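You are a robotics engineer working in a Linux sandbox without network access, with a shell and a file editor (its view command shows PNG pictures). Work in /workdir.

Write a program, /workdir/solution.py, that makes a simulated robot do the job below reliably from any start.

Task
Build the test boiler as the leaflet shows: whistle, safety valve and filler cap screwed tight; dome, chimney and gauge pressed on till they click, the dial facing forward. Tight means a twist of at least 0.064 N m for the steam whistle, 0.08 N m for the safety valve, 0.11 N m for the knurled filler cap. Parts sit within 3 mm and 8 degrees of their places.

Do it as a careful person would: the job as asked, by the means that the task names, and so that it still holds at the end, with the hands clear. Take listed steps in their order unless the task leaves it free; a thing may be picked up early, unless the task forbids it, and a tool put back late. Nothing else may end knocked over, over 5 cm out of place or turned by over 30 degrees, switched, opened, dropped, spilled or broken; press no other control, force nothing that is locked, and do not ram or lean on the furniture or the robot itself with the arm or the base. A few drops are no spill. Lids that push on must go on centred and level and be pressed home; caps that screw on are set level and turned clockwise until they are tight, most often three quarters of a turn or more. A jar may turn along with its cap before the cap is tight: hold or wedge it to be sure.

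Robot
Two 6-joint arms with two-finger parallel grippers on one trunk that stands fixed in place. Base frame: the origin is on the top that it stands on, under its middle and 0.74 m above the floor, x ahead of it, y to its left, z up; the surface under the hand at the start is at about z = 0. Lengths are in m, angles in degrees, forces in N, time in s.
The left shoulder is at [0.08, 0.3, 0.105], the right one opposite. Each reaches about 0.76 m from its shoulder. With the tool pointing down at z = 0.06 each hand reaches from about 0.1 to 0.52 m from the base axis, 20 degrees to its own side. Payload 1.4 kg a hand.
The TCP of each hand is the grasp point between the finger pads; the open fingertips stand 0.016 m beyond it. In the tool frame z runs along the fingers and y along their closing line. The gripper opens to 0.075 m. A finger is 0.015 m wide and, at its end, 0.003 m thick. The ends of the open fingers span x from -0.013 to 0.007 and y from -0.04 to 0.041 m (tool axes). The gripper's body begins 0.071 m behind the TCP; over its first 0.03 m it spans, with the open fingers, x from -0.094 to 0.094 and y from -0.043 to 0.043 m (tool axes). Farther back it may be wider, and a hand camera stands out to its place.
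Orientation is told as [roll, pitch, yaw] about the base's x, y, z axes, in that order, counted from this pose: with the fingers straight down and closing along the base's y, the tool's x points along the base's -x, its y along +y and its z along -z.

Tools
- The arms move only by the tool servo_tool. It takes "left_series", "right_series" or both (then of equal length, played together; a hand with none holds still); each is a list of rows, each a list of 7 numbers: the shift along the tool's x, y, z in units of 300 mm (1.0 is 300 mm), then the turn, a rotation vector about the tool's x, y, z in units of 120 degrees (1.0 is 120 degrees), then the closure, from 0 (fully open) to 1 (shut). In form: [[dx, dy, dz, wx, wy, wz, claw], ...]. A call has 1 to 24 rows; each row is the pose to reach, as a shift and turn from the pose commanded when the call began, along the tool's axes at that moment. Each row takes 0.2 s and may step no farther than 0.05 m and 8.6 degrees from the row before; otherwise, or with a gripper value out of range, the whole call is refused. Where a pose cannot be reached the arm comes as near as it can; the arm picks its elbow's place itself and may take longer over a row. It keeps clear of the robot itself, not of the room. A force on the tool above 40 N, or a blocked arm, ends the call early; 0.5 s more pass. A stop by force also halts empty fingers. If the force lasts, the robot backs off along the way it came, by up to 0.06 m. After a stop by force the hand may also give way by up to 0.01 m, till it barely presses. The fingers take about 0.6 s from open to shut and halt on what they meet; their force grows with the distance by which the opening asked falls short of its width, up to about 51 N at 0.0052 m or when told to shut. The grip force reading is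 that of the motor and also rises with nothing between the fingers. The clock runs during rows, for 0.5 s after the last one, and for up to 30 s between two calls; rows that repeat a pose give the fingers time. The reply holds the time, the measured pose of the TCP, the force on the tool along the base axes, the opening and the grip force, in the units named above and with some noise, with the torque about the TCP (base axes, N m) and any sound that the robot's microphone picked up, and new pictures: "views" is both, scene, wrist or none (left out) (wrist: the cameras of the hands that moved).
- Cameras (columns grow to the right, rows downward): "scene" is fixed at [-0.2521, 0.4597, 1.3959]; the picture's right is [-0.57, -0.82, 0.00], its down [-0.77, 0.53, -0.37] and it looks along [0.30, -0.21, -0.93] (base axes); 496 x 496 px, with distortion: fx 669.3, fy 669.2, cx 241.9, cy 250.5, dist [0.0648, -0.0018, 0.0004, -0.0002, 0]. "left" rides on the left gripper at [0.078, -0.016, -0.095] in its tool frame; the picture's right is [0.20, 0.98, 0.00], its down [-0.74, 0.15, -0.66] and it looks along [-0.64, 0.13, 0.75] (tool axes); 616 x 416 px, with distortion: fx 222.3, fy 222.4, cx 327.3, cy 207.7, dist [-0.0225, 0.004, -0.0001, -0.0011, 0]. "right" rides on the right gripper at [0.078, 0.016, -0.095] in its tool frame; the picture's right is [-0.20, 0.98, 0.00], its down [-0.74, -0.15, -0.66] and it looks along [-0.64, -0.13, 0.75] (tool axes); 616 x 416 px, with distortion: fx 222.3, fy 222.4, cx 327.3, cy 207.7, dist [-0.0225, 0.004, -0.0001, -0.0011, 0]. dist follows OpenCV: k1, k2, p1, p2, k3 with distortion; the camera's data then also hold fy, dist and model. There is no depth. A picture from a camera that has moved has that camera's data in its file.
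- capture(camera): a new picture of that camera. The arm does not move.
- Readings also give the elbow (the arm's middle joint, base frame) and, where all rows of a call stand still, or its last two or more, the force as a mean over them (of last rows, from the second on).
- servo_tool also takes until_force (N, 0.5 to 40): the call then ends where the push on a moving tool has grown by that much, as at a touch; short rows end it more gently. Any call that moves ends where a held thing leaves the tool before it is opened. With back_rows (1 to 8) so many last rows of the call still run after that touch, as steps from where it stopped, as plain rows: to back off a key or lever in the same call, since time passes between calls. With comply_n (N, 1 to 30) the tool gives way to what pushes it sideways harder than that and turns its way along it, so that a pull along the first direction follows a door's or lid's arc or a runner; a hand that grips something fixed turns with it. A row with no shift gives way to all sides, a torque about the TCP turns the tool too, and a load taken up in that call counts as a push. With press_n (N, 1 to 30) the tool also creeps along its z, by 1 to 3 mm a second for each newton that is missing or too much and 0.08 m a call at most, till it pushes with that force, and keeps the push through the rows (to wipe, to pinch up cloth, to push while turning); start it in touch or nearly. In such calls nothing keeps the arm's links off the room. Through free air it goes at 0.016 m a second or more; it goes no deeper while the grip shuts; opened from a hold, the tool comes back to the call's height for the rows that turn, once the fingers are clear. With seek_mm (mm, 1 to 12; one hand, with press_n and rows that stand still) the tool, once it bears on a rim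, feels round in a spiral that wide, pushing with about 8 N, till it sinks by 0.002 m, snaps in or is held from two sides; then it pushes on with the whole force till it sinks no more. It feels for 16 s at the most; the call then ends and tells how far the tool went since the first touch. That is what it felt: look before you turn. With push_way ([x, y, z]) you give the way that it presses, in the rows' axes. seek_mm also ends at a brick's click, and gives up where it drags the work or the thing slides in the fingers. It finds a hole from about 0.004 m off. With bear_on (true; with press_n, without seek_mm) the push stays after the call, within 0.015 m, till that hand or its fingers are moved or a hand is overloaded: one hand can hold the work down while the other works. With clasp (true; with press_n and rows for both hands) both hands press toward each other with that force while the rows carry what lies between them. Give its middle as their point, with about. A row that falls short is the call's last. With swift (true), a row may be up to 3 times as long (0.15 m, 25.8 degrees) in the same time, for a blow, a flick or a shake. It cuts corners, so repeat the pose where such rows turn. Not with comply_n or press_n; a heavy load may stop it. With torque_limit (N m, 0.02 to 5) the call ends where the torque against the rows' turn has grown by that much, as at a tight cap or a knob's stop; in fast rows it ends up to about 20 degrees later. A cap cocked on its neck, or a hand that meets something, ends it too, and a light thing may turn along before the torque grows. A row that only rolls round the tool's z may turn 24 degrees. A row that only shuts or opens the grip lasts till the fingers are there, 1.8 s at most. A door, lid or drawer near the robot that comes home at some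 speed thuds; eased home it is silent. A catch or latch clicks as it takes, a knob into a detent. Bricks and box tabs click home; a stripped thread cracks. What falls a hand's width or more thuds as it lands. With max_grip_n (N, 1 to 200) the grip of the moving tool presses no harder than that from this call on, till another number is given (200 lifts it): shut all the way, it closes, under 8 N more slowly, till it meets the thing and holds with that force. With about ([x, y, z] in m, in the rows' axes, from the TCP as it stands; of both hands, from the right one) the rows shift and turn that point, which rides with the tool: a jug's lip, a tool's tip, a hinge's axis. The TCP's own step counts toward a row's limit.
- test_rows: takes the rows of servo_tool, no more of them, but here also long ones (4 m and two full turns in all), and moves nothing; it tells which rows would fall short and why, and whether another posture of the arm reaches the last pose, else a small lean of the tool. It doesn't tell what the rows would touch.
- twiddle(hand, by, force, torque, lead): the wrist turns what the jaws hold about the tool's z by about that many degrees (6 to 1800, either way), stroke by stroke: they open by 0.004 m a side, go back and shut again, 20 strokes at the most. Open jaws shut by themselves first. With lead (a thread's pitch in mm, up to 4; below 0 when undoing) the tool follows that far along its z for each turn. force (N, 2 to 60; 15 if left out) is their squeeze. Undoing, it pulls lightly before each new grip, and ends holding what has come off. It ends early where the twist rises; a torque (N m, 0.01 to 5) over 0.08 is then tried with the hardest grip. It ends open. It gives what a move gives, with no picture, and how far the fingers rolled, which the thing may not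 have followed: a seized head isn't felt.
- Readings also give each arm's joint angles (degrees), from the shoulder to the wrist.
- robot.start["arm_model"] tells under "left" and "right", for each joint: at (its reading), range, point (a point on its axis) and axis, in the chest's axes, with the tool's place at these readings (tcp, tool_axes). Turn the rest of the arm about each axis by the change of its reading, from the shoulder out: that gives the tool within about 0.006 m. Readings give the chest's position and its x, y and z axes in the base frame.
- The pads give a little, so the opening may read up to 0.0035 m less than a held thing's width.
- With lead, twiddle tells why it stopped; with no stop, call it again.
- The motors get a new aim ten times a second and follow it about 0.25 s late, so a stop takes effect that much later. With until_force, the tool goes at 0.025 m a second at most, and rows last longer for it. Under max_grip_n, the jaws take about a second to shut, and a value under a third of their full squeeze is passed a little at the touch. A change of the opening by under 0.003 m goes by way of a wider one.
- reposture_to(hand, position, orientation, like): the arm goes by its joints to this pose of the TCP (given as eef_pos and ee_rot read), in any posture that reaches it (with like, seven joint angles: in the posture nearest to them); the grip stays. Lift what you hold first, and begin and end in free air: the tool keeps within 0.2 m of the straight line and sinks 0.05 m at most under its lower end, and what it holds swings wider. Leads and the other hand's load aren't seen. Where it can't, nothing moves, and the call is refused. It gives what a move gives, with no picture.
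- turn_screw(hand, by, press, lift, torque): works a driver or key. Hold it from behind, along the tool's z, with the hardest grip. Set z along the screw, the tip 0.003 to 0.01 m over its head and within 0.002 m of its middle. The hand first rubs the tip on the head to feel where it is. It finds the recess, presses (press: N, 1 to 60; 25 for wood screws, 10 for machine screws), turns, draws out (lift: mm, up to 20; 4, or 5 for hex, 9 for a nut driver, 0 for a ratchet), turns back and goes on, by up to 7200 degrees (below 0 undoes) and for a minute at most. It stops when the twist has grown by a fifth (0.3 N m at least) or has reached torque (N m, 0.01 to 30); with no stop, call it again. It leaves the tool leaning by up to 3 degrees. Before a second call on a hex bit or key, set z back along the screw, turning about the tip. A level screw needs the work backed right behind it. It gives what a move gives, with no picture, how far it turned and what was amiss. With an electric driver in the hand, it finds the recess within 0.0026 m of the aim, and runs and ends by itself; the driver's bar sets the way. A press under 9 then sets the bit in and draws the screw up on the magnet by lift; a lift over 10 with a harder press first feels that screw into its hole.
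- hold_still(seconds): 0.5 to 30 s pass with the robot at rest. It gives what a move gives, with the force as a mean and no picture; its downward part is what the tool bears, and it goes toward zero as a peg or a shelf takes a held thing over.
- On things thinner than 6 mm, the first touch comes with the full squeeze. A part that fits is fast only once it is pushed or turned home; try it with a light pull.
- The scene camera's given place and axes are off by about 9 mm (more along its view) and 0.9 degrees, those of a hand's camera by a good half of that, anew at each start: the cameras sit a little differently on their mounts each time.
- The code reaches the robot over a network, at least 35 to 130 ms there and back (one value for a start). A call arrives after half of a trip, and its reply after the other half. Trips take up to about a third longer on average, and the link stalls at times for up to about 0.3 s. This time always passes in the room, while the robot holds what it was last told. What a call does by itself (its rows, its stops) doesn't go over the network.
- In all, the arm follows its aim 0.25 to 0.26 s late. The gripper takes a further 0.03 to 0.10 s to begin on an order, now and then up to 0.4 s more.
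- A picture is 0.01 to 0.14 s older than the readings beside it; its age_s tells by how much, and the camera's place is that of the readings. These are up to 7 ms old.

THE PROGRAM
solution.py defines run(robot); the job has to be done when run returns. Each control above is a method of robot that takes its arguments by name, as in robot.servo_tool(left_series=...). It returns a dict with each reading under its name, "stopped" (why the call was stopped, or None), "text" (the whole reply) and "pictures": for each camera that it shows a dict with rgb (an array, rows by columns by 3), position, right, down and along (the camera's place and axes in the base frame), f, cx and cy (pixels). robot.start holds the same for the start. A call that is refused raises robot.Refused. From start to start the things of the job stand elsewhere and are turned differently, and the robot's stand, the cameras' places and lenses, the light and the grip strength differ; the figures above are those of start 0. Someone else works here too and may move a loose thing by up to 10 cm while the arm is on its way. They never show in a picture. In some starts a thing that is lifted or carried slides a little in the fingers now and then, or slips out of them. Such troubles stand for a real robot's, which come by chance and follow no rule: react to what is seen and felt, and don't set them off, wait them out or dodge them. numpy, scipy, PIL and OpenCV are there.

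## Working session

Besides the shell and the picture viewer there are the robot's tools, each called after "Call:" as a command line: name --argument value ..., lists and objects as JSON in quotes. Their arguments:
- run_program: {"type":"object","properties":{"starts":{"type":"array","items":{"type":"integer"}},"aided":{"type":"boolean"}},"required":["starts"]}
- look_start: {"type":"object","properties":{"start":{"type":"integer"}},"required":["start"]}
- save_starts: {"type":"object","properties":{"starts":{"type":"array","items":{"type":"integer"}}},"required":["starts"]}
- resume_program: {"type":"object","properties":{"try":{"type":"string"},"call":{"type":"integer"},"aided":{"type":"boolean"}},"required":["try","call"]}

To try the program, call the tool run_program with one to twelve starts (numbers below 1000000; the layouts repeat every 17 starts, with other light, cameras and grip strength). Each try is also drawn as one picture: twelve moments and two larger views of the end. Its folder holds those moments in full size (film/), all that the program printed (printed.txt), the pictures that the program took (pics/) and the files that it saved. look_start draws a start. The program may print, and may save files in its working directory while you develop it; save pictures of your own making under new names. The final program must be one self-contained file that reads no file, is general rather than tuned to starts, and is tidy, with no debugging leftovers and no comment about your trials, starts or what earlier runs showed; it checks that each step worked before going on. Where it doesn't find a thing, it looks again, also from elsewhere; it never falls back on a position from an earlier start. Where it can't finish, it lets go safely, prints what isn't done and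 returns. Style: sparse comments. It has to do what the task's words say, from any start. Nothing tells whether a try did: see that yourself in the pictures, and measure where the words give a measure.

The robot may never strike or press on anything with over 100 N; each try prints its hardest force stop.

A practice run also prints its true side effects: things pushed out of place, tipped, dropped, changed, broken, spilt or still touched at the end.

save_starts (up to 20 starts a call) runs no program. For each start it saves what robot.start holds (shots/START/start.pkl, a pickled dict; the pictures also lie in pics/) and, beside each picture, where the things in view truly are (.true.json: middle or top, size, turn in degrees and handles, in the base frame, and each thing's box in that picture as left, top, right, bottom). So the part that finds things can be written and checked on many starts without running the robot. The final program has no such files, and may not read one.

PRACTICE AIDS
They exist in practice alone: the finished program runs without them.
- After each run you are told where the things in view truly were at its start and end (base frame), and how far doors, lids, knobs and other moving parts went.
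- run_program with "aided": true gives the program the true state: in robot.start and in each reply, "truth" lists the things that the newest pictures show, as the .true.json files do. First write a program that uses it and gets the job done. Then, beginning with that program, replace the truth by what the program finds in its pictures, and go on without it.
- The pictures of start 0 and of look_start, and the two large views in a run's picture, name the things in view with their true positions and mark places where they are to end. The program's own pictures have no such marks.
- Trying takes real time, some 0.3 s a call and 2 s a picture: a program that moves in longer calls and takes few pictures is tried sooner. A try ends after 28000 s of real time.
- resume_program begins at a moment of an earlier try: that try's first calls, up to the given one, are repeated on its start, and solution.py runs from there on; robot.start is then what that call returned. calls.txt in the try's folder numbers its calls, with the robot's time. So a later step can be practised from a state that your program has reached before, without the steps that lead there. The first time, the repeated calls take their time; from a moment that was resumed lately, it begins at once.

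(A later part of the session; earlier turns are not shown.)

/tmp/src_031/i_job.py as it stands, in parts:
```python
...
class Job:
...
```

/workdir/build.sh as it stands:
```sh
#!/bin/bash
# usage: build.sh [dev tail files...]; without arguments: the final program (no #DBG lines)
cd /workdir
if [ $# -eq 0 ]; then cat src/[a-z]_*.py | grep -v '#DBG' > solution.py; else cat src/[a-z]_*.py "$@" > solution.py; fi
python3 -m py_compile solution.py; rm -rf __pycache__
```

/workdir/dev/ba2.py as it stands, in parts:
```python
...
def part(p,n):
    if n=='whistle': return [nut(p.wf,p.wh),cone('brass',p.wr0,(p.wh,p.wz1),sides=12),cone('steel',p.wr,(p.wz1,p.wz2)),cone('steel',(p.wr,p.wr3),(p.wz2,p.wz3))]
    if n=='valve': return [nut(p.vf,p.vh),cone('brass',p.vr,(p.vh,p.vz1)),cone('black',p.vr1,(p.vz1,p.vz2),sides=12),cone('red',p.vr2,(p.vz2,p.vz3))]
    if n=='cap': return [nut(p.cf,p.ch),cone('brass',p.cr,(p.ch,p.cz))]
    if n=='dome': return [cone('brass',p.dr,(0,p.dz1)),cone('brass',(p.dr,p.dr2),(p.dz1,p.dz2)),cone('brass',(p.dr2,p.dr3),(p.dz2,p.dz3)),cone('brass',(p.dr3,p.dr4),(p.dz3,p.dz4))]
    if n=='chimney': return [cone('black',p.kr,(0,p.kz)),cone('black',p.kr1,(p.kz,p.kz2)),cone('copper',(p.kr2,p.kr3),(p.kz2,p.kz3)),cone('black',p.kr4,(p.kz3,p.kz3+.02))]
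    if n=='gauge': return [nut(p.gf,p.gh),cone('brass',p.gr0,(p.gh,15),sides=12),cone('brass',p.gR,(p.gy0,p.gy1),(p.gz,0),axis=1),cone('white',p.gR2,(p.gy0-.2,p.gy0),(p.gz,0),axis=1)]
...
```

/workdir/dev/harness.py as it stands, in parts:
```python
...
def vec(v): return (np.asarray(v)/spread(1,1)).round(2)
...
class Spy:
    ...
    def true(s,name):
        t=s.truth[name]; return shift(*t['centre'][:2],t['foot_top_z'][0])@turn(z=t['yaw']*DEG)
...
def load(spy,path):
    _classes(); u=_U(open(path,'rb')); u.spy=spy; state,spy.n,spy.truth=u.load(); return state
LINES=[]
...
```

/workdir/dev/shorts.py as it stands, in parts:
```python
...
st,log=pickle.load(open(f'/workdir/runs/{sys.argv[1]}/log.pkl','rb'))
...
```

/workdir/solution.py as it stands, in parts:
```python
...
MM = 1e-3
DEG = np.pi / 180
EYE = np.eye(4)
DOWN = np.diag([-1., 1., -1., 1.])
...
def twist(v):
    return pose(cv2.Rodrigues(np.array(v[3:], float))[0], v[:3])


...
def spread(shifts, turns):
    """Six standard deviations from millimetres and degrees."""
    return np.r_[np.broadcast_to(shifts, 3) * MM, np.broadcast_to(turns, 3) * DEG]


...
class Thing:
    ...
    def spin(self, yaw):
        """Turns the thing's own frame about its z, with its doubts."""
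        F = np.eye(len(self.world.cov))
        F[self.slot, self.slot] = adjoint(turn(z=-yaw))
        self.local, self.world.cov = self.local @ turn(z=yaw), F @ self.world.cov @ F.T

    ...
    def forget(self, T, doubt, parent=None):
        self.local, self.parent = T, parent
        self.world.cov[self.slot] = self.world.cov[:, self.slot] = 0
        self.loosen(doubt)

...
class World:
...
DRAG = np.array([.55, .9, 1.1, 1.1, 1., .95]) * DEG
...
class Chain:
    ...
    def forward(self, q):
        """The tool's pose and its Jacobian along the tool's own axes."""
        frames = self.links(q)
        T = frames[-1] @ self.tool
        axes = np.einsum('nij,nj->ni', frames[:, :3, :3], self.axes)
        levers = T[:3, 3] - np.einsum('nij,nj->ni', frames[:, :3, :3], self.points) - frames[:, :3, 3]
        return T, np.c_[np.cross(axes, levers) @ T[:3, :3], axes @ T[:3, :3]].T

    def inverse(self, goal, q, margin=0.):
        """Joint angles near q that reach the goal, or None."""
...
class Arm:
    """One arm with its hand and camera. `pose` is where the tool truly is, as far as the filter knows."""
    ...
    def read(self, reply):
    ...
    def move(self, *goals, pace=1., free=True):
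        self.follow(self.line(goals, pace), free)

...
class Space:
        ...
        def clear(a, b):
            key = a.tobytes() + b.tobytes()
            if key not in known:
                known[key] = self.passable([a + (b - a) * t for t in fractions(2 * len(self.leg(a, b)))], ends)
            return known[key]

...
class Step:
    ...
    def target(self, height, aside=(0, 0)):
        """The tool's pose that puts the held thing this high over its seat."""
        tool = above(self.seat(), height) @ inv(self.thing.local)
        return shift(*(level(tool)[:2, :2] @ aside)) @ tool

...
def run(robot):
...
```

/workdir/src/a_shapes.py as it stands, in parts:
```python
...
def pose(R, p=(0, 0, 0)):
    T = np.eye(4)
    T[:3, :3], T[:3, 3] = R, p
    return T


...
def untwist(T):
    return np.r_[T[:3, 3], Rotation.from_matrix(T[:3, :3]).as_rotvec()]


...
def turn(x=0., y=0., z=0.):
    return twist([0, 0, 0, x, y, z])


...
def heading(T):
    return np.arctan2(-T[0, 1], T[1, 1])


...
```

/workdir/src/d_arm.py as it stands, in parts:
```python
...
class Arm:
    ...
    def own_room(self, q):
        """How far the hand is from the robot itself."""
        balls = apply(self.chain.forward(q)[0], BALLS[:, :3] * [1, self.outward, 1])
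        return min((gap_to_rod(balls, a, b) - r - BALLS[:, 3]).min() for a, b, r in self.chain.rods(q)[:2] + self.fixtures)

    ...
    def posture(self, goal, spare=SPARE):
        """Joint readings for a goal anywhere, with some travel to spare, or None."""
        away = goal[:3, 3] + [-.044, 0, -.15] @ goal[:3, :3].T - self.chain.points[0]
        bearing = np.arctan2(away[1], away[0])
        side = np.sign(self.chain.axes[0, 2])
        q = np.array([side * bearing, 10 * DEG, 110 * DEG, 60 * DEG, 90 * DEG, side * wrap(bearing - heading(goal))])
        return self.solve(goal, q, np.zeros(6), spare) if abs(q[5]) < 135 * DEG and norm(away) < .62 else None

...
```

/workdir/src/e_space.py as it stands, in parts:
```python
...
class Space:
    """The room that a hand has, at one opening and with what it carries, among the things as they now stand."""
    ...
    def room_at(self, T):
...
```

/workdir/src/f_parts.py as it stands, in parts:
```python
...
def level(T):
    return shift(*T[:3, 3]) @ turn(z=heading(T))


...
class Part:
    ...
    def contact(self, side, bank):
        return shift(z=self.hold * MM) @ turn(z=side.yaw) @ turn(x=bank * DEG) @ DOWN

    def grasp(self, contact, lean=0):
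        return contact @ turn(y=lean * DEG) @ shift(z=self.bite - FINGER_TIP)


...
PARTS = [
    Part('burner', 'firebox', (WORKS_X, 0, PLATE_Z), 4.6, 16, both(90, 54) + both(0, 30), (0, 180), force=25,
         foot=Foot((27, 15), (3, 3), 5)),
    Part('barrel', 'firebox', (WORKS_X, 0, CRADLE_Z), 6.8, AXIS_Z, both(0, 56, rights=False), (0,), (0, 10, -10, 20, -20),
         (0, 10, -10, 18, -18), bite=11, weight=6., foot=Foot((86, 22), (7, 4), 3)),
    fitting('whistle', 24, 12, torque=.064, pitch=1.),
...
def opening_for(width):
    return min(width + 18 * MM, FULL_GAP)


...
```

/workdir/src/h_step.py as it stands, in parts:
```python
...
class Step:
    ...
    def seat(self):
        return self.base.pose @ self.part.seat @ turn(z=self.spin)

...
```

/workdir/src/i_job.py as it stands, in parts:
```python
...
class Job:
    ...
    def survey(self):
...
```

```bash
cd /workdir; cat src/i_*.py; cat dev/harness.py
```

```text
# ---------------------------------------------------------------- the job

# Tool poses for a first and a second look over the table: x, y and heading toward the arm's own side, and z.
LOOKOUTS = [[(.22, .3, 0, .14), (.22, .3, 45, .14), (.2, .24, 20, .14), (.165, .04, 0, .155)],
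            [(.22, .3, 80, .135), (.165, .153, 0, .145), (.2, .17, -50, .15), (.28, .12, 10, .14)]]
# The large things first, for they hide the others or look like them.
SOUGHT = ('firebox', 'barrel', 'leaflet', 'burner', 'chimney', 'dome', 'valve', 'whistle', 'cap', 'gauge')
ATTEMPTS = 7


class Job:
    def __init__(self, robot):
        self.robot, self.world = robot, World()
        self.things, self.works, self.homes = self.world.things, [], {}
        self.working, self.step, self.to_do = None, None, list(PARTS)
        self.arms = [Arm(robot, self.world, name) for name in ('left', 'right')]
        self.unsure = [arm for arm in self.arms if not arm.calibrate().good]

    # ---- getting about

    def leave(self, arm):
        """Draws the hand out to free room."""
        for _ in range(4):
            try:
                way = Space(arm, arm.gap, arm.load).exit(arm.pose, arm.q)[0][1:]
                if way:
                    arm.move(*way, free=False)
                if arm.astray:
                    arm.dither(arm.q)
                return
            except Stopped:
                continue
        raise Trouble(f'the {arm.name} hand cannot get clear')

    def travel(self, arm, q):
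        if self.working not in (None, arm):
            self.park()
        self.working = arm
        for straight in (True, False):
            try:
                arm.follow(Space(arm, arm.gap, arm.load).route(q, straight))
                dbg(arm, 'travelled', ((q - arm.q) / DEG).round(1))  #DBG
                return
            except Stopped:
                self.leave(arm)
        raise Trouble(f'the {arm.name} arm is held up on its way')

    def park(self):
        self.leave(self.working)
        self.travel(self.working, FOLDED)

    # ---- finding things

    def view_from(self, arm, q):
        """A list with the view from these joint angles; it is empty if the arm cannot get there."""
        try:
            if q is not None:
                self.travel(arm, q)
                arm.look()
                return [arm.view]
        except Slipped:
            raise
        except Trouble as trouble:
            print(f'one look is left out: {trouble}')
        return []

    def survey(self):
        sought = [Thing(self.world, name, shift(9), np.zeros(6), ground='table' if name in ('firebox', 'leaflet') else 'tray')
                  for name in SOUGHT]
        views = []
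        for lookouts in LOOKOUTS:
            for arm in self.arms:
                for x, y, yaw, z in lookouts:
                    views += self.view_from(arm, arm.posture(shift(x, y * arm.outward, z) @ turn(z=yaw * arm.outward * DEG) @ DOWN))
                    if arm in self.unsure and arm.calibrate().good:
                        self.unsure.remove(arm)
            sought = [thing for thing in sought if not self.world.find(thing, views, around(EYE, .85))]
            if not sought:
                self.works = [self.things['firebox']]
                self.homes = {name: level(thing.pose) for name, thing in self.things.items()}
                return
        raise Hopeless('not found: ' + ', '.join(thing.name for thing in sought))

    def review(self, view):
        loose = [self.things[name] for name in SOUGHT if name != 'leaflet' and self.things[name].parent is None]
        moved = [thing.name for thing in loose if self.world.recheck(view, thing)]
        if moved:
            raise Trouble('moved: ' + ', '.join(moved))

    def vantages(self, arm, place):
        """Free postures that look at a place from various sides."""
        space = Space(arm, arm.gap, arm.load)
        distance = norm((place[:3, 3] - arm.chain.points[0])[:2])
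        for ahead, aside, roll in ((0, 0, 0), (-.06, .06, -35), (-.06, -.06, 35), (.08, 0, 0), (0, .13, -60), (0, -.13, 60)):
            angle = bearing(arm, place) + aside / max(distance, .2)
            if angle * arm.outward > max(bearing(arm, place) * arm.outward, 0) + .1 or distance > .7:
                angle = bearing(arm, place)
            for height, lean in ((.13, 0), (.16, 0), (.2, 15), (.24, 30)):
                goal = arm.stance(angle, np.clip(distance + ahead, .16, .42), height, lean * DEG, roll * DEG)
                q = arm.posture(goal)
                if q is not None and space.room_at(goal) > 20 * MM and arm.own_room(q) > 2 * SELF_MARGIN:
                    yield q
                    break

    def locate(self, thing):
        """Finds a thing again, looking from more and more sides."""
        place, views = thing.pose, []
        arms = sorted(self.arms, key=lambda arm: norm(place[:3, 3] - arm.chain.points[0]) - .15 * (arm is self.working))
        lookouts = [(arm, q) for arm in ([self.working] if self.working.load else arms) for q in self.vantages(arm, place)]
        self.working.look()
        views.append(self.working.view)
        for arm, q in lookouts:
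            views += self.view_from(arm, q)
            for landmark in self.works:
                if not landmark.lost and views[-1] is arm.view:
                    self.world.spot(arm.view, landmark)
            thing.jolt, thing.ground = None, 'table' if thing.name == 'firebox' else 'tray'
            if self.world.find(thing, views[-5:], around(place, .3), 3, .25):
                return
        raise Hopeless(f'the {thing.name} is not to be found')

    # ---- building

    def plan(self, part):
        thing = self.things[part.name]
        plan = choose(self.arms, part, thing, self.things[part.base].pose @ part.seat)
        if plan:
            return Step(self, part, plan)
        home = self.homes[part.name]
        plan = choose(self.arms, part, thing, home) if norm((thing.pose - home)[:2, 3]) > .02 else None
        if plan is None:
            raise Hopeless(f'no arm can take the {part.name} to its place')
        self.step = Step(self, part, plan)
        self.step.fetch()
        self.step.home = home @ turn(z=self.step.spin)
        self.step.put_back()
        raise Trouble(f'the {part.name} had to be brought nearer first')

    def drop(self):
        """Takes in that the load has fallen out of the fingers."""
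        arm, thing = self.working, self.working.load
        arm.load, arm.push, thing.steady, thing.lost = None, np.zeros(3), False, True
        thing.forget(shift(*thing.pose[:2, 3]) @ turn(z=heading(thing.pose)), spread((30, 30, 3), (.1, .1, 30)))
        arm.grip(FULL_GAP if thing.name == 'barrel' else opening_for(arm.held))

    def recover(self):
        """Gets back to empty hands in free room, with the places of all things known."""
        for _ in range(3):
            try:
                self.leave(self.working)
                for thing in [thing for thing in self.things.values() if thing.lost]:
                    self.locate(thing)
                if self.working.load:
                    self.step.put_back()
                    self.leave(self.working)
                return
            except Slipped:
                self.drop()
            except Trouble as trouble:
                print(trouble)
        raise Hopeless('the hand cannot be freed')

    def check_barrel(self):
        barrel = self.things['barrel']
        barrel.loosen(spread((.3, .3, 0), (0, 0, .15)))
        barrel.jolt = doubts(spread(3, 4))
        before = self.world.snapshot()
        fit = self.working.look(*self.works)[-1]
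        off = between(PARTS[1].seat, barrel.local)
        dbg(self.working, 'barrel', fs([fit]), vec(off))  #DBG
        if fit.jolted and norm(off / spread(4, 8)) > 1:
            print('the barrel seems to have shifted on its cradles')
        elif fit.jolted:
            self.world.restore(before)
        barrel.jolt = None

    def build(self):
        while self.to_do:
            part = self.to_do[0]
            for _ in range(ATTEMPTS):
                try:
                    self.step = self.plan(part)
                    dbg(self.step, 'PLAN', part.name, vec(untwist(self.step.grasp)), round(self.step.spin / DEG))  #DBG
                    self.step.carry_out()
                    break
                except Trouble as trouble:
                    print(trouble)
                    dbg(self.working, 'TROUBLE', trouble)  #DBG
                    if isinstance(trouble, Slipped):
                        self.drop()
                    self.recover()
            else:
                raise Hopeless(f'the {part.name} could not be fitted')
            self.to_do.pop(0)
            if part.name == 'barrel':
                self.works.append(self.things['barrel'])
            elif part.base == 'barrel':
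                self.check_barrel()
            save(self.robot, (self, None), part.name + '_done')  #DBG

    def finish(self):
        """Lets go of anything still held, low over what is beneath it, and folds the arm away."""
        arm = self.working
        if arm is None:
            return
        try:
            if arm.load:
                self.step.put_back()
        except Trouble:
            with suppress(Trouble):
                arm.send(arm.line([above(arm.pose, -arm.load.pose[2, 3])], .3), until_force=10)
        arm.load, arm.push = None, np.zeros(3)
        with suppress(Trouble):
            arm.grip(max(arm.opening, min(arm.gap + 12 * MM, FULL_GAP)))
            self.park()


def run(robot):
    robot = Spy(robot)  #DBG
    job = Job(robot)
    try:
        job.survey()
        save(robot, (job, None), 'surveyed')  #DBG
        job.build()
    except (Trouble, Hopeless) as trouble:
        print(f'giving up: {trouble}')
        dbg(None, 'GIVING UP', trouble)  #DBG
    except Exception:  #DBG
        __import__('traceback').print_exc(file=sys.stdout)  #DBG
    job.finish()
    print('not done: ' + ', '.join(part.name for part in job.to_do) if job.to_do else 'the boiler is built')
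    robot.dump(), flush()  #DBG
# ---- dev harness
import pickle, time, sys
np.set_printoptions(suppress=True,linewidth=200,precision=2)
NAMES={'ceramic burner':'burner','copper boiler barrel':'barrel','steam whistle':'whistle','safety valve':'valve','knurled filler cap':'cap','brass steam dome':'dome','black chimney':'chimney','pressure gauge':'gauge','boiler firebox':'firebox','boiler leaflet':'leaflet'}
def vec(v): return (np.asarray(v)/spread(1,1)).round(2)
def slim(r,dt):
    r=dict(r,real=dt)
    if r.get('pictures'): r['pictures']={k:dict(p,rgb=cv2.imencode('.jpg',p['rgb'],[cv2.IMWRITE_JPEG_QUALITY,97,cv2.IMWRITE_JPEG_SAMPLING_FACTOR,cv2.IMWRITE_JPEG_SAMPLING_FACTOR_444])[1]) for k,p in r['pictures'].items()}
    return r
def fat(r):
    if r.get('pictures'): r=dict(r,pictures={k:dict(p,rgb=cv2.imdecode(p['rgb'],1) if p['rgb'].ndim<3 else p['rgb']) for k,p in r['pictures'].items()})
    return r
class Spy:
    def __init__(s,robot):
        s.robot=robot; s.start=robot.start; s.Refused=robot.Refused; s.n=0; s.log=[]; s.truth={}; s.note(robot.start); s.tag=''
    def note(s,r):
        for t in r.get('truth') or []:
            s.truth[NAMES.get(t['name'],t['name'])]=t
    def __getattr__(s,k):
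        if k.startswith('__'): raise AttributeError(k)
        f=getattr(s.robot,k)
        def call(**kw):
            t0=time.time(); r=f(**kw); s.n+=1; s.note(r); s.log.append((k,kw,slim(r,time.time()-t0),s.tag)); return r
        return call
    def true(s,name):
        t=s.truth[name]; return shift(*t['centre'][:2],t['foot_top_z'][0])@turn(z=t['yaw']*DEG)
    def dump(s): pickle.dump((s.start,s.log),open('log.pkl','wb')); pickle.dump(SEEN,open('seen.pkl','wb'))
def overlay(arm,name=None,s=3,crop=None,gamma=.7):
    pic=arm.view.picture; view=inv(arm.camera.pose); items=[(t.shape,view@t.pose) for t in arm.world.things.values()]+[(arm.fingers(),inv(arm.camera.local))]
    im=cv2.resize((255*(pic.rgb[...,::-1]/255.)**gamma).astype(np.uint8),None,fx=s,fy=s,interpolation=cv2.INTER_CUBIC)
    for k,(m,T) in enumerate(items):
        o=Outline(pic,m,T,items[:k]+items[k+1:])
        for p in ((o.pixels[::2]+.5)*s-.5).round().astype(int): im[p[1]:p[1]+1+(s>3),p[0]:p[0]+1+(s>3)]=(0,255,0)
    if crop: im=im[crop[2]*s:crop[3]*s,crop[0]*s:crop[1]*s]
    if name: cv2.imwrite(name+'.png',im)
    return im
def fs(fits): return ' '.join('[%.2f n%d s%.1f%s]'%(f.score,f.count,getattr(f,'surprise',-1),(' g%.2f'%f.gain if hasattr(f,'gain') else '')+(' JOLT' if f.jolted else '')+('' if f.good else ' BAD')) for f in fits)
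class _P(pickle.Pickler):
    def persistent_id(s,o): return 'spy' if isinstance(o,Spy) else None
class _U(pickle.Unpickler):
    def persistent_load(s,k): return s.spy
def _classes():
    import types
    m=sys.modules.setdefault('solmod',types.ModuleType('solmod'))
    for k,v in list(globals().items()):
        if isinstance(v,type) and v.__module__ in (globals().get('__name__'),'builtins','solmod') and v.__name__==k and k not in ('Spy','_P','_U','Fake','Rb','P','Playback'):
            v.__module__='solmod'; setattr(m,k,v)
def save(spy,state,name):
    flush()
    try: _classes(); _P(open(name+'.ck','wb')).dump((state,spy.n,spy.truth)); LINES.append('checkpoint %s call %d'%(name,spy.n))
    except Exception as e: LINES.append('no checkpoint %r'%e)
def load(spy,path):
    _classes(); u=_U(open(path,'rb')); u.spy=spy; state,spy.n,spy.truth=u.load(); return state
LINES=[]
def dbg(who,*a):
    arm=who if isinstance(who,Arm) else getattr(who,'arm',None)
    head='n%d t%.0f %s g%.1f F%s'%(arm.robot.n,arm.reply['time_s'],arm.name[0],arm.gap/MM,arm.force.round().astype(int)) if arm else ''
    LINES.append(' '.join(map(str,(head,)+a)))
    if arm: arm.robot.tag=a[0]
def flush(): open('dbg.txt','w').write('\n'.join(LINES)+'\n')
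def truly(rb,*ns): dbg(None,'TRUE',*['%s %s yaw %s tilt %s z %s |'%(n,rb.truth[n]['centre'],rb.truth[n]['yaw'],rb.truth[n]['tilt'],rb.truth[n]['foot_top_z']) for n in ns])
def aided_things(rb,job):
    w=job.world
    for n in SOLIDS:
        if n in rb.truth: w.things[n]=Thing(w,n,rb.true(n),spread((3,3,.2),(.05,.05,2)),ground='table' if n in('firebox','leaflet') else 'tray')
    job.works=[w.things['firebox']]
def aided_job(robot):
    rb=Spy(robot); job=Job(rb); aided_things(rb,job)
    return rb,job
def tru(s):
    rb=s.arm.robot; t=rb.truth.get(s.thing.name); b=rb.truth.get('firebox')
    if not t or not b: return ''
    B=shift(*b['centre'][:2],0)@turn(z=b['yaw']*DEG); seat=B@(PARTS[1].seat if s.part.base=='barrel' else EYE)@s.part.seat@turn(z=s.spin); mid=s.thing.shape.bounds.mean(0)
    est=apply(s.thing.pose,mid)
    if norm(est-apply(seat,mid))<.06: est=apply(seat@inv(s.seat()),est)
    return 'err%s tilt%d'%(((est-t['centre'])/MM).round(1),t['tilt'])
def extra(r):
    return [l for l in r['text'].split('\n') if not l.startswith(('left_','right_','chest','time_s','left joints','right joints','head pan','stops so far'))]
TRACE=[]
SEEN=[]
_spot=World.spot
def _rec_spot(self,v,thing,*args,**kw):
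    fit=_spot(self,v,thing,*args,**kw); camera=v.camera; view=inv(camera.pose); a=camera.parent
    if a is not None and hasattr(a.robot,'n'):
        SEEN.append(dict(n=a.robot.n,arm=a.name,name=thing.name,T=fit.T,score=fit.score,cam=camera.pose,local=camera.local,gap=a.gap,q=a.q,slack=a.slack,ground=thing.ground,swell=thing.swell.value,
            held=isinstance(thing.parent,Arm),poses={t.name:view@t.pose for t in self.things.values()},parents={t.name:t.parent and t.parent.name for t in self.things.values()}))
    return fit
World.spot=_rec_spot
#END HARNESS
```

```bash
cd /workdir; cat dev/dry.py; echo ------; cat dev/det.py; echo -----; cat /tmp/d2.py; echo ----; cat dev/d.sh; cat dev/sv.py; python3 -m pyflakes --version; ls /tmp/*.py | head -50
```

```text
# ideal robot stub: checks the built program for reach and python errors (no real pictures)
import sys,pickle,copy,os,json,types,numpy as np
exec(open('/workdir/solution.py').read())
CUR={}
_init=Step.__init__
def _i(s,*a,**k): _init(s,*a,**k); CUR.update(step=s,strokes=0)
Step.__init__=_i
World.spot=lambda s,*a,**k: types.SimpleNamespace(score=.5,count=100,surprise=1,jolted=False,good=True)
Arm.orient=lambda s,t:t.spin(.3)
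_stroke=Step.stroke
def _s(s,a):
    _stroke(s,a); CUR['strokes']+=a; return .4 if CUR['strokes']>1440*DEG else .05
Step.stroke=_s
_lg=Step.let_go
def _l(s):
    s.arm.push=np.array([0,0,s.part.weight]); s.arm.move(s.target(0),free=False); _lg(s)
Step.let_go=_l
_dip=Step.dip
def _d(s,aside,*a):
    _dip(s,aside,*a)
    if aside[1]>.003: s.arm.move(s.target(s.part.depth-.0005,aside),free=False); return 0.
    s.arm.move(s.target(s.part.depth-.004,aside),free=False); return -.004
Step.dip=_d
Arm.strain=lambda s,q:np.zeros(6)
save=lambda *a:None
class Rb:
    Refused=Exception
    def __init__(s,i):
        d='/workdir/shots/%s/'%i; s.start=pickle.load(open(d+'start.pkl','rb')); T={}
        for f in('scene','left','right'):
            for t in json.load(open(d+'pics/000_%s.true.json'%f))['things']: T[t['name']]=t
        s.start['truth']=list(T.values()); s.r=copy.deepcopy(s.start); del s.r['pictures']; s.k={h:Chain(s.start,h) for h in('left','right')}
        s.aim={h:np.array(s.r[h+'_joint angles'])[s.k[h].real]*DEG for h in s.k}; s.q=copy.deepcopy(s.aim); s.pics=0
    def servo_tool(s,**kw):
        for h,k in s.k.items():
            if h+'_series' in kw:
                T=k.forward(s.aim[h])[0]; assert len(kw[h+'_series'])<=24
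                for row in kw[h+'_series']:
                    q=k.inverse(T@twist(np.array(row[:6])*spread(300,120)),s.aim[h]); assert q is not None; s.aim[h]=q; s.q[h]=np.clip(s.q[h],q-DRAG,q+DRAG)
                T=k.forward(s.q[h])[0]; r=s.r; r[h+'_eef_pos']=T[:3,3].round(4); r[h+'_ee_rot']=Rotation.from_matrix((T@DOWN)[:3,:3]).as_euler('xyz',degrees=True).round(1)
                q=np.zeros(7); q[k.real]=(s.q[h]/DEG).round(1); r[h+'_joint angles']=q; r[h+'_finger_gap']=.075*(1-row[6]) if row[6]<1 else CUR['step'].width-MM
                r['time_s']+=.5+.2*len(kw[h+'_series']); r['text']='heard: snap'; r['stopped']=None
        return dict(s.r)
    def capture(s,camera):
        if camera=='scene': return {}
        p=dict(s.start['pictures'][camera]); p['rgb']=p['rgb']*0; s.pics+=1; return dict(pictures={camera:p})
    def test_rows(s,**kw): return dict(text='ok')
os.chdir('/tmp')
for i in sys.argv[1:]:
    LINES.clear(); rb=Rb(i); run(rb); print(i,'dry ok t%.0f pics %d'%(rb.r['time_s'],rb.pics),[l.split(' F')[1].split('] ',1)[1] for l in LINES if 'corner [' in l or 'sweep' in l],'|',[l for l in LINES if 'PLAN' in l][-1][:60])
------
# offline detection on run-031 views
exec(open('/workdir/dev/sv.py').read())
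def views031(run):
    st,log,S=runlog(run); rb=Spy(Fake(st)); job=Job(rb); V=[]
    for k,(call,kw,r,tag) in enumerate(log):
        rb.note(r); rb.n=k+1
        if call=='servo_tool':
            a=job.arms[0 if 'left_series' in kw else 1]; q=a.q; a.read(r); a.slack=np.clip(a.slack+(a.q-q)/BACKLASH,-1,1)
        if call=='capture' and kw['camera']!='scene':
            a=job.arms[kw['camera']=='right']; V.append(View(a.camera,picture(run,k+1),[(a.fingers(),inv(a.camera.local))]))
    p=Picture(st['pictures']['scene']); S=View(Thing(job.world,'camera',p.given,spread((9,9,14),.9)),p)
    return rb,job,V,S
-----
exec(open('/workdir/dev/det.py').read())
for run in sys.argv[1:]:
    rb,job,V,S=views031(run); w=job.world; V=[V[k] for k in (0,3,1,5,7,10,8,12)]
    for name in ('firebox','barrel','leaflet','burner','chimney','dome','valve','whistle','cap','gauge'):
        t0=time.time(); LINES.clear(); tr=rb.true(name)
        t=Thing(w,name,EYE,spread(1,1),ground='table' if name in('firebox','leaflet') else 'tray')
        al=lambda m:(m[:,0]>.07)&(m[:,0]<.7)&(abs(m[:,1])<.8)
        ok=w.find(t,V,al)
        e=vec(between(tr,t.pose))
        print('%-8s %s %.1fs err'%(name,ok,time.time()-t0),e[:2].round(),round(wrap(e[5]*DEG,t.period)/DEG) if t.period else '',flush=True)
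        for l in LINES: print('     ',l.split(None,2)[2])
----
#!/bin/bash
# d.sh RUN FROM_PATTERN TO_PATTERN [exclude]
sed -e 's/  */ /g; s/\[ /[/g' /workdir/runs/$1/dbg.txt | sed -n "/$2/,/$3/p" | grep -v -E "${4:-travelled|align|checkpoint}" | cut -c1-${W:-175}
# seen viewer: pictures of a run with the filter's poses as recorded in seen.pkl
exec(open('/workdir/dev/sfit.py').read())
_L={}
def runlog(run):
    if run not in _L:
        _L.clear(); st,log=pickle.load(open(f'/workdir/runs/{run}/log.pkl','rb')); S={}
        for s in pickle.load(open(f'/workdir/runs/{run}/seen.pkl','rb')): S.setdefault(s['n'],[]).append(s)
        _L[run]=st,log,S
    return _L[run]
def picture(run,n):
    st,log,S=runlog(run); k,kw,r,tag=log[n-1]; p=Picture(fat(r)['pictures'][kw['camera']]); p.hidden[305:]=kw['camera']!='scene'; return p
def show(run,n,s=3,crop=(0,616,0,310),dots=True,gamma=.7):
    st,log,S=runlog(run); pic=picture(run,n)
    im=cv2.resize((255*(pic.rgb[...,::-1]/255.)**gamma).astype(np.uint8),None,fx=s,fy=s,interpolation=cv2.INTER_CUBIC)
    if dots and n in S:
        v=S[n][-1]; items=[(SHAPES[k],T) for k,T in v['poses'].items()]+[(Shape(finger_solids(v['gap']/MM)),inv(v['local']))]
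        fit={w['name']:w['T'] for w in S[n]}
        for k,(name,(m,T)) in enumerate(zip(list(v['poses'])+['f'],items)):
            o=Outline(pic,m,fit.get(name,T),items[:k]+items[k+1:])
            for p in ((o.pixels[::2]+.5)*s-.5).round().astype(int): im[p[1]:p[1]+1+(s>3),p[0]:p[0]+1+(s>3)]=(0,255,0)
    return im[crop[2]*s:crop[3]*s,crop[0]*s:crop[1]*s]
/tmp/a.py
/tmp/b.py
/tmp/c.py
/tmp/d.py
/tmp/d1.py
/tmp/d2.py
/tmp/d3.py
/tmp/e.py
/tmp/e1.py
/tmp/e2.py
/tmp/e3.py
/tmp/e4.py
/tmp/e5.py
/tmp/g.py
/tmp/h.py
/tmp/m.py
/tmp/t.py
/tmp/v1.py
/tmp/v2.py
/tmp/v3.py
python3.13: No module named pyflakes
```

```bash
cd /workdir; cat > dev/dry.py <<'EOF'
# ideal robot stub: checks the built program for reach and python errors (no real pictures). usage: dry.py START[:fault,fault] ...
import sys,pickle,copy,os,json,types,numpy as np
exec(open('/workdir/solution.py').read())
CUR={}; FAULTS=[]
def fault(k):
    k=k+'@'+CUR['step'].part.name if 'step' in CUR else k
    if k in FAULTS: FAULTS.remove(k); return True
_init=Step.__init__
def _i(s,*a,**k): _init(s,*a,**k); CUR.update(step=s,strokes=0)
Step.__init__=_i
def _match(s,view,thing,jolt=None):
    bad='step' in CUR and thing is CUR['step'].thing and jolt is None and (fault('held') if thing.steady else fault('unseen'))
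    if bad: CUR['bad']=1
    elif jolt is not None and CUR.pop('bad',0): bad=True
    return types.SimpleNamespace(score=.5,count=100,surprise=1,good=not bad,merit=.6,shown=1,evidence=.3,T=EYE)
World.match=_match
World.accept=lambda *a:None
def _find(s,thing,views,allowed,rise=.3,least=.12):
    T=CUR['rb'].true(thing.name) if thing.name in CUR['rb'].truth else CUR['default'][thing.name]
    thing.forget(T,spread((2,2,.3),(.1,.1,1))); s.things[thing.name]=thing; thing.lost=False; return True
World.find=_find
_spy=Spy.__init__
def _sp(s,r): _spy(s,r); CUR['rb']=s
Spy.__init__=_sp
Spy.dump=lambda s:None
slim=lambda r,dt:None
Arm.orient=lambda s,t:t.spin(.3)
_stroke=Step.stroke
def _s(s,a):
    if CUR['strokes']>3 and fault('stop'): CUR['halt']=1
    _stroke(s,a); CUR['strokes']+=a; return .4 if CUR['strokes']>1440*DEG else .05
Step.stroke=_s
_bring=Step.bring
def _b(s):
    if fault('slip'): CUR['slip']=1
    _bring(s)
Step.bring=_b
_lg=Step.let_go
def _l(s):
    s.arm.push=np.array([0,0,s.part.weight]); s.arm.move(s.target(0),free=False); _lg(s)
Step.let_go=_l
_dip=Step.dip
def _d(s,aside,*a):
    _dip(s,aside,*a)
    if aside[1]>.003: s.arm.move(s.target(s.part.depth-.0005,aside),free=False); return 0.
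    s.arm.move(s.target(s.part.depth-.004,aside),free=False); return -.004
Step.dip=_d
Arm.strain=lambda s,q:np.zeros(6)
save=lambda *a:None
class Refused(Exception): pass
class Rb:
    Refused=Refused
    def __init__(s,i):
        d='/workdir/shots/%s/'%i; s.start=pickle.load(open(d+'start.pkl','rb')); T={}
        for f in('scene','left','right'):
            for t in json.load(open(d+'pics/000_%s.true.json'%f))['things']: T[t['name']]=t
        s.start['truth']=list(T.values()); s.r=copy.deepcopy(s.start); del s.r['pictures']; s.k={h:Chain(s.start,h) for h in('left','right')}
        s.aim={h:np.array(s.r[h+'_joint angles'])[s.k[h].real]*DEG for h in s.k}; s.q=copy.deepcopy(s.aim); s.pics=0
    def servo_tool(s,**kw):
        for h,k in s.k.items():
            if h+'_series' in kw:
                T=k.forward(s.aim[h])[0]; assert len(kw[h+'_series'])<=24
                for row in kw[h+'_series']:
                    q=k.inverse(T@twist(np.array(row[:6])*spread(300,120)),s.aim[h]); assert q is not None; s.aim[h]=q; s.q[h]=np.clip(s.q[h],q-DRAG,q+DRAG)
                T=k.forward(s.q[h])[0]; r=s.r; r[h+'_eef_pos']=T[:3,3].round(4); r[h+'_ee_rot']=Rotation.from_matrix((T@DOWN)[:3,:3]).as_euler('xyz',degrees=True).round(1)
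                q=np.zeros(7); q[k.real]=(s.q[h]/DEG).round(1); r[h+'_joint angles']=q; r[h+'_finger_gap']=.075*(1-row[6]) if row[6]<1 else (0 if CUR.pop('slip',0) else CUR['step'].width-MM)
                r['time_s']+=.5+.2*len(kw[h+'_series']); r['text']='heard: snap' if not 'step' in CUR or 'mute@'+CUR['step'].part.name not in FAULTS else ''; r['stopped']=None
                if CUR.pop('halt',0): r['stopped']='force'; s.aim[h]=s.q[h]
        return dict(s.r)
    def capture(s,camera):
        p=dict(s.start['pictures'][camera]); p['rgb']=p['rgb']*0; s.pics+=1; return dict(pictures={camera:p})
    def test_rows(s,**kw): return dict(text='ok')
os.chdir('/tmp')
for arg in sys.argv[1:]:
    i,_,f=arg.partition(':'); FAULTS[:]=f.split(',') if f else []; CUR.clear(); t0=time.process_time()
    LINES.clear(); rb=Rb(i); run(rb)
    print(arg,'t%.0f pics %d cpu %.0f'%(rb.r['time_s'],rb.pics,time.process_time()-t0),[l.split(' F')[1].split('] ',1)[1] for l in LINES if 'corner [' in l or 'sweep' in l or ' tilt ' in l and 'TRUE' not in l],'|',[' '.join(l.split('PLAN')[1].split()) for l in LINES if 'PLAN' in l][-1:],flush=True)
EOF
./build.sh && echo final-ok; ./build.sh dev/harness.py; export OMP_NUM_THREADS=1; (timeout 550 python3 dev/dry.py 0 > /tmp/o0 2>&1 &  timeout 550 python3 dev/dry.py 5 > /tmp/o5 2>&1; wait); cat /tmp/o0 /tmp/o5
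```

```text
final-ok
the boiler is built
0 t869 pics 123 cpu 24 ['corner [-1 -1] 10', 'corner [-1 -1] 7', 'sweep -8 92 122', 'sweep -33 47 127', 'sweep 237 317 397'] | ['gauge [ -1.91 0. 39.93 0. 170. 0. ] 0']
Traceback (most recent call last):
  File "<string>", line 2023, in run
  File "<string>", line 1878, in survey
  File "/workdir/dev/dry.py", line 19, in _find
    T=CUR['rb'].true(thing.name) if thing.name in CUR['rb'].truth else CUR['default'][thing.name]
                                                                       ~~~^^^^^^^^^^^
KeyError: 'default'
not done: burner, barrel, whistle, valve, cap, dome, chimney, gauge
5 t34 pics 8 cpu 1 [] | []
```

```bash
cd /workdir; python3 - <<'EOF'
import re
s=open('dev/dry.py').read()
s=s.replace("""        d='/workdir/shots/%s/'%i; s.start=pickle.load(open(d+'start.pkl','rb')); T={}
        for f in('scene','left','right'):
            for t in json.load(open(d+'pics/000_%s.true.json'%f))['things']: T[t['name']]=t
""","""        T={}
        if int(i)>33:
            s.start,log=pickle.load(open('/workdir/runs/031_start%s/log.pkl'%i,'rb'))
            for r in [s.start]+[l[2] for l in log]:
                for t in r.get('truth') or []: T[t['name']]=t
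        else:
            s.start=pickle.load(open('/workdir/shots/%s/start.pkl'%i,'rb'))
            for j in (int(i),(int(i)+17)%34):
                for f in('scene','left','right'):
                    if os.path.exists('/workdir/shots/%d/start.pkl'%j):
                        for t in json.load(open('/workdir/shots/%d/pics/000_%s.true.json'%(j,f)))['things']: T.setdefault(t['name'],t)
""")
open('dev/dry.py','w').write(s)
EOF
export OMP_NUM_THREADS=1; (timeout 550 python3 dev/dry.py 62 63 66 73 75 64 > /tmp/o0 2>&1 &  timeout 550 python3 dev/dry.py 65:slip@whistle,held@barrel,unseen@valve 67:stop@valve,mute@dome 68 69 70 71 > /tmp/o5 2>&1; wait); cat /tmp/o0 /tmp/o5
```

```text
the boiler is built
62 t913 pics 122 cpu 28 ['corner [1 1] 10', 'corner [1 1] 10', 'sweep 27 107 187', 'sweep 32 62 172', 'sweep 12 62 82'] | ['gauge [ 4.41 -1.91 39. 115.46 -119.84 -35.3 ] 0']
the boiler is built
63 t916 pics 122 cpu 32 ['corner [1 1] 10', 'corner [1 1] 10', 'sweep 57 137 217', 'sweep 32 62 172', 'sweep 12 62 82'] | ['gauge [ 4.41 -1.91 39. 115.46 -119.84 -35.3 ] 0']
the boiler is built
66 t922 pics 122 cpu 34 ['corner [1 1] 10', 'corner [1 1] 10', 'sweep 57 137 217', 'sweep 32 62 172', 'sweep 12 62 82'] | ['gauge [ 4.41 -1.91 39. 115.46 -119.84 -35.3 ] 0']
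the boiler is built
73 t916 pics 122 cpu 33 ['corner [-1  1] 10', 'corner [1 1] 10', 'sweep 42 122 202', 'sweep 32 62 172', 'sweep 12 62 82'] | ['gauge [ 4.41 -1.91 39. 115.46 -119.84 -35.3 ] 0']
the boiler is built
75 t919 pics 122 cpu 36 ['corner [1 1] 10', 'corner [1 1] 10', 'sweep -18 62 142', 'sweep 47 77 187', 'sweep 27 77 97'] | ['gauge [ 4.41 -1.91 39. 115.46 -119.84 -35.3 ] 0']
the boiler is built
64 t870 pics 123 cpu 30 ['corner [ 1 -1] 10', 'corner [-1 -1] 7', 'sweep 7 107 137', 'sweep -48 32 112', 'sweep 237 317 397'] | ['gauge [ 3.76 -0. 39.44 -177.27 0. 31.26] 0']
the whistle has slipped out of the fingers
giving up: no arm can take the cap to its place
not done: cap, dome, chimney, gauge
65:slip@whistle,held@barrel,unseen@valve t567 pics 75 cpu 20 ['corner [ 1 -1] 10', 'corner [-1 -1] 7', 'sweep 7 107 127', 'sweep -48 32 112'] | ['valve [ 0. 0. 33. 46.59 -173.87 -0. ] 15']
the dome does not click
the dome does not click
the dome does not click
the dome does not click
the dome does not click
the dome does not click
the dome does not click
giving up: the dome could not be fitted
not done: dome, chimney, gauge
67:stop@valve,mute@dome t2183 pics 328 cpu 56 ['corner [ 1 -1] 10', 'corner [-1 -1] 7', 'sweep -23 77 97', 'sweep -48 32 112', 'sweep -48 32 112', 'sweep 202 302 362'] | ['dome [ 0. 0. 23.5 0. 180. 0. ] 60']
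the boiler is built
68 t866 pics 123 cpu 30 ['corner [ 1 -1] 10', 'corner [-1 -1] 7', 'sweep -8 92 112', 'sweep -33 47 127', 'sweep 237 317 397'] | ['gauge [ -1.91 0. 39.93 0. 170. 0. ] 0']
the boiler is built
69 t869 pics 123 cpu 30 ['corner [ 1 -1] 10', 'corner [-1 -1] 7', 'sweep 7 107 127', 'sweep -48 32 112', 'sweep 237 317 397'] | ['gauge [ 3.76 -0. 39.44 -177.27 0. 31.26] 0']
the boiler is built
70 t871 pics 123 cpu 35 ['corner [ 1 -1] 10', 'corner [-1 -1] 7', 'sweep -8 92 112', 'sweep -48 32 112', 'sweep 222 302 382'] | ['gauge [ 3.76 -0. 39.44 -177.27 0. 31.26] 0']
the boiler is built
71 t870 pics 123 cpu 32 ['corner [ 1 -1] 10', 'corner [-1 -1] 7', 'sweep 7 107 127', 'sweep -48 32 112', 'sweep 237 317 397'] | ['gauge [ 3.76 -0. 39.44 -177.27 0. 31.26] 0']
```

```bash
cd /workdir; cat > /tmp/t1.py <<'EOF'
import sys
sys.argv=['x']
src=open('/workdir/dev/dry.py').read()
exec(src)
rb=Rb('65'); sp=Spy(rb); job=Job(sp); job.survey()
for n,t in job.things.items(): print(n,vec(untwist(t.pose))[[0,1,2,5]])
w=job.world
for p in PARTS[:4]:
    t=job.things[p.name]; t.forget(p.seat,spread(.1,.1),job.things[p.base])
part=PARTS[4]; thing=job.things['cap']; seat=job.things['barrel'].pose@part.seat
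for arm in job.arms:
    sp_=Space(arm,opening_for(part.sides[0].width),without=[thing])
    for side in part.sides:
        c=part.contact(side,0); g=part.grasp(c,0); at=level(thing.pose)@g; q=arm.posture(at)
        if q is not None: print(arm.name,round(heading(at)/DEG),'room %.1f own %.1f'%(sp_.room_at(at)/MM,arm.own_room(q)/MM),(q/DEG).round())
    sp_=Space(arm,part.sides[0].width+part.release,without=[thing])
    for spin in part.spins:
        at=seat@turn(z=spin*DEG)@part.grasp(part.contact(part.sides[0],0)); q=arm.posture(at)
        if q is not None: print('  set',arm.name,round(heading(at)/DEG),'room %.1f own %.1f'%(sp_.room_at(at)/MM,arm.own_room(q)/MM),(q/DEG).round())
EOF
OMP_NUM_THREADS=1 python3 /tmp/t1.py
```

```text
firebox [185. 195.   0. -90.]
barrel [207. 495.   4. -90.]
leaflet [441. 172.   0. -82.]
burner [133. 445.   4. -90.]
chimney [ 211. -129.    4.  -91.]
dome [212. -63.   4. -91.]
valve [ 135. -129.    4.  -91.]
whistle [136. -63.   4. -91.]
cap [ 135. -195.    4.  -91.]
gauge [ 210. -195.    4.  -91.]
left 14 room 7.1 own -1.8 [76. 60. 37. 83. 90. 90.]
left 29 room 8.0 own -20.1 [ 77.  55.  47.  79.  90. 106.]
left 164 room 8.0 own -30.0 [  86.   53.   49.   78.   90. -110.]
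left 179 room 8.0 own -32.6 [ 86.  58.  40.  82.  90. -95.]
  set left -90 room 9.0 own 64.9 [ 61.  -3. 107.  76.  90. -29.]
  set left -75 room 6.4 own 53.0 [ 59.  -2. 106.  76.  90. -16.]
  set left -60 room 6.8 own 52.5 [ 56.  -2. 106.  76.  90.  -4.]
  set left -45 room 6.6 own 63.3 [ 54.  -2. 106.  76.  90.   9.]
  set left -30 room 6.8 own 82.7 [ 51.  -3. 106.  76.  90.  21.]
  set left -15 room 7.3 own 107.0 [ 49.  -4. 108.  76.  90.  34.]
  set left 0 room 6.6 own 105.6 [ 47.  -5. 109.  76.  90.  47.]
  set left 15 room 7.4 own 99.2 [ 45.  -7. 111.  77.  90.  60.]
  set left 30 room 6.7 own 96.9 [ 44. -10. 113.  77.  90.  74.]
  set left 45 room 2.2 own 96.2 [ 44. -12. 115.  77.  90.  89.]
  set left 60 room 4.6 own 85.1 [ 44. -15. 117.  78.  90. 104.]
  set left -165 room 7.3 own 89.2 [ 67. -14. 116.  78.  90. -98.]
  set left -150 room 6.8 own 98.1 [ 67. -11. 114.  77.  90. -83.]
  set left -135 room 6.6 own 99.0 [ 66.  -9. 112.  77.  90. -69.]
  set left -120 room 6.8 own 102.0 [ 65.  -7. 110.  76.  90. -55.]
  set left -105 room 6.4 own 85.2 [ 63.  -5. 108.  76.  90. -42.]
right -76 room 8.0 own -27.3 [ 36. -38. 152.  66.  90. 112.]
right -61 room 8.0 own -15.5 [ 35. -34. 150.  64.  90.  96.]
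right -46 room 8.0 own -3.3 [ 35. -31. 149.  62.  90.  81.]
right -31 room 8.0 own -3.9 [ 36. -28. 148.  60.  90.  67.]
right -16 room 8.0 own 1.5 [ 38. -25. 146.  59.  90.  54.]
right -1 room 7.4 own 11.8 [ 41. -23. 145.  58.  90.  42.]
right 14 room 7.1 own 24.7 [ 45. -21. 144.  57.  90.  31.]
right 29 room 8.0 own 14.7 [ 48. -19. 143.  57.  90.  19.]
right 44 room 8.0 own -6.9 [ 52. -19. 142.  56.  90.   8.]
right 59 room 8.0 own -22.5 [ 56. -19. 142.  56.  90.  -3.]
right 74 room 7.1 own -23.4 [ 59. -19. 143.  56.  90. -15.]
right 89 room 8.0 own -8.8 [ 63. -20. 143.  57.  90. -26.]
right 104 room 8.0 own -5.7 [ 66. -22. 144.  57.  90. -38.]
right 119 room 8.0 own -8.8 [ 70. -24. 145.  58.  90. -49.]
right 134 room 8.0 own -8.3 [ 72. -27. 147.  60.  90. -62.]
right 149 room 8.0 own -7.2 [ 74. -30. 148.  61.  90. -75.]
right 164 room 8.0 own -15.5 [ 74. -33. 150.  63.  90. -90.]
right 179 room 8.0 own -26.9 [  74.  -37.  151.   65.   90. -105.]
```

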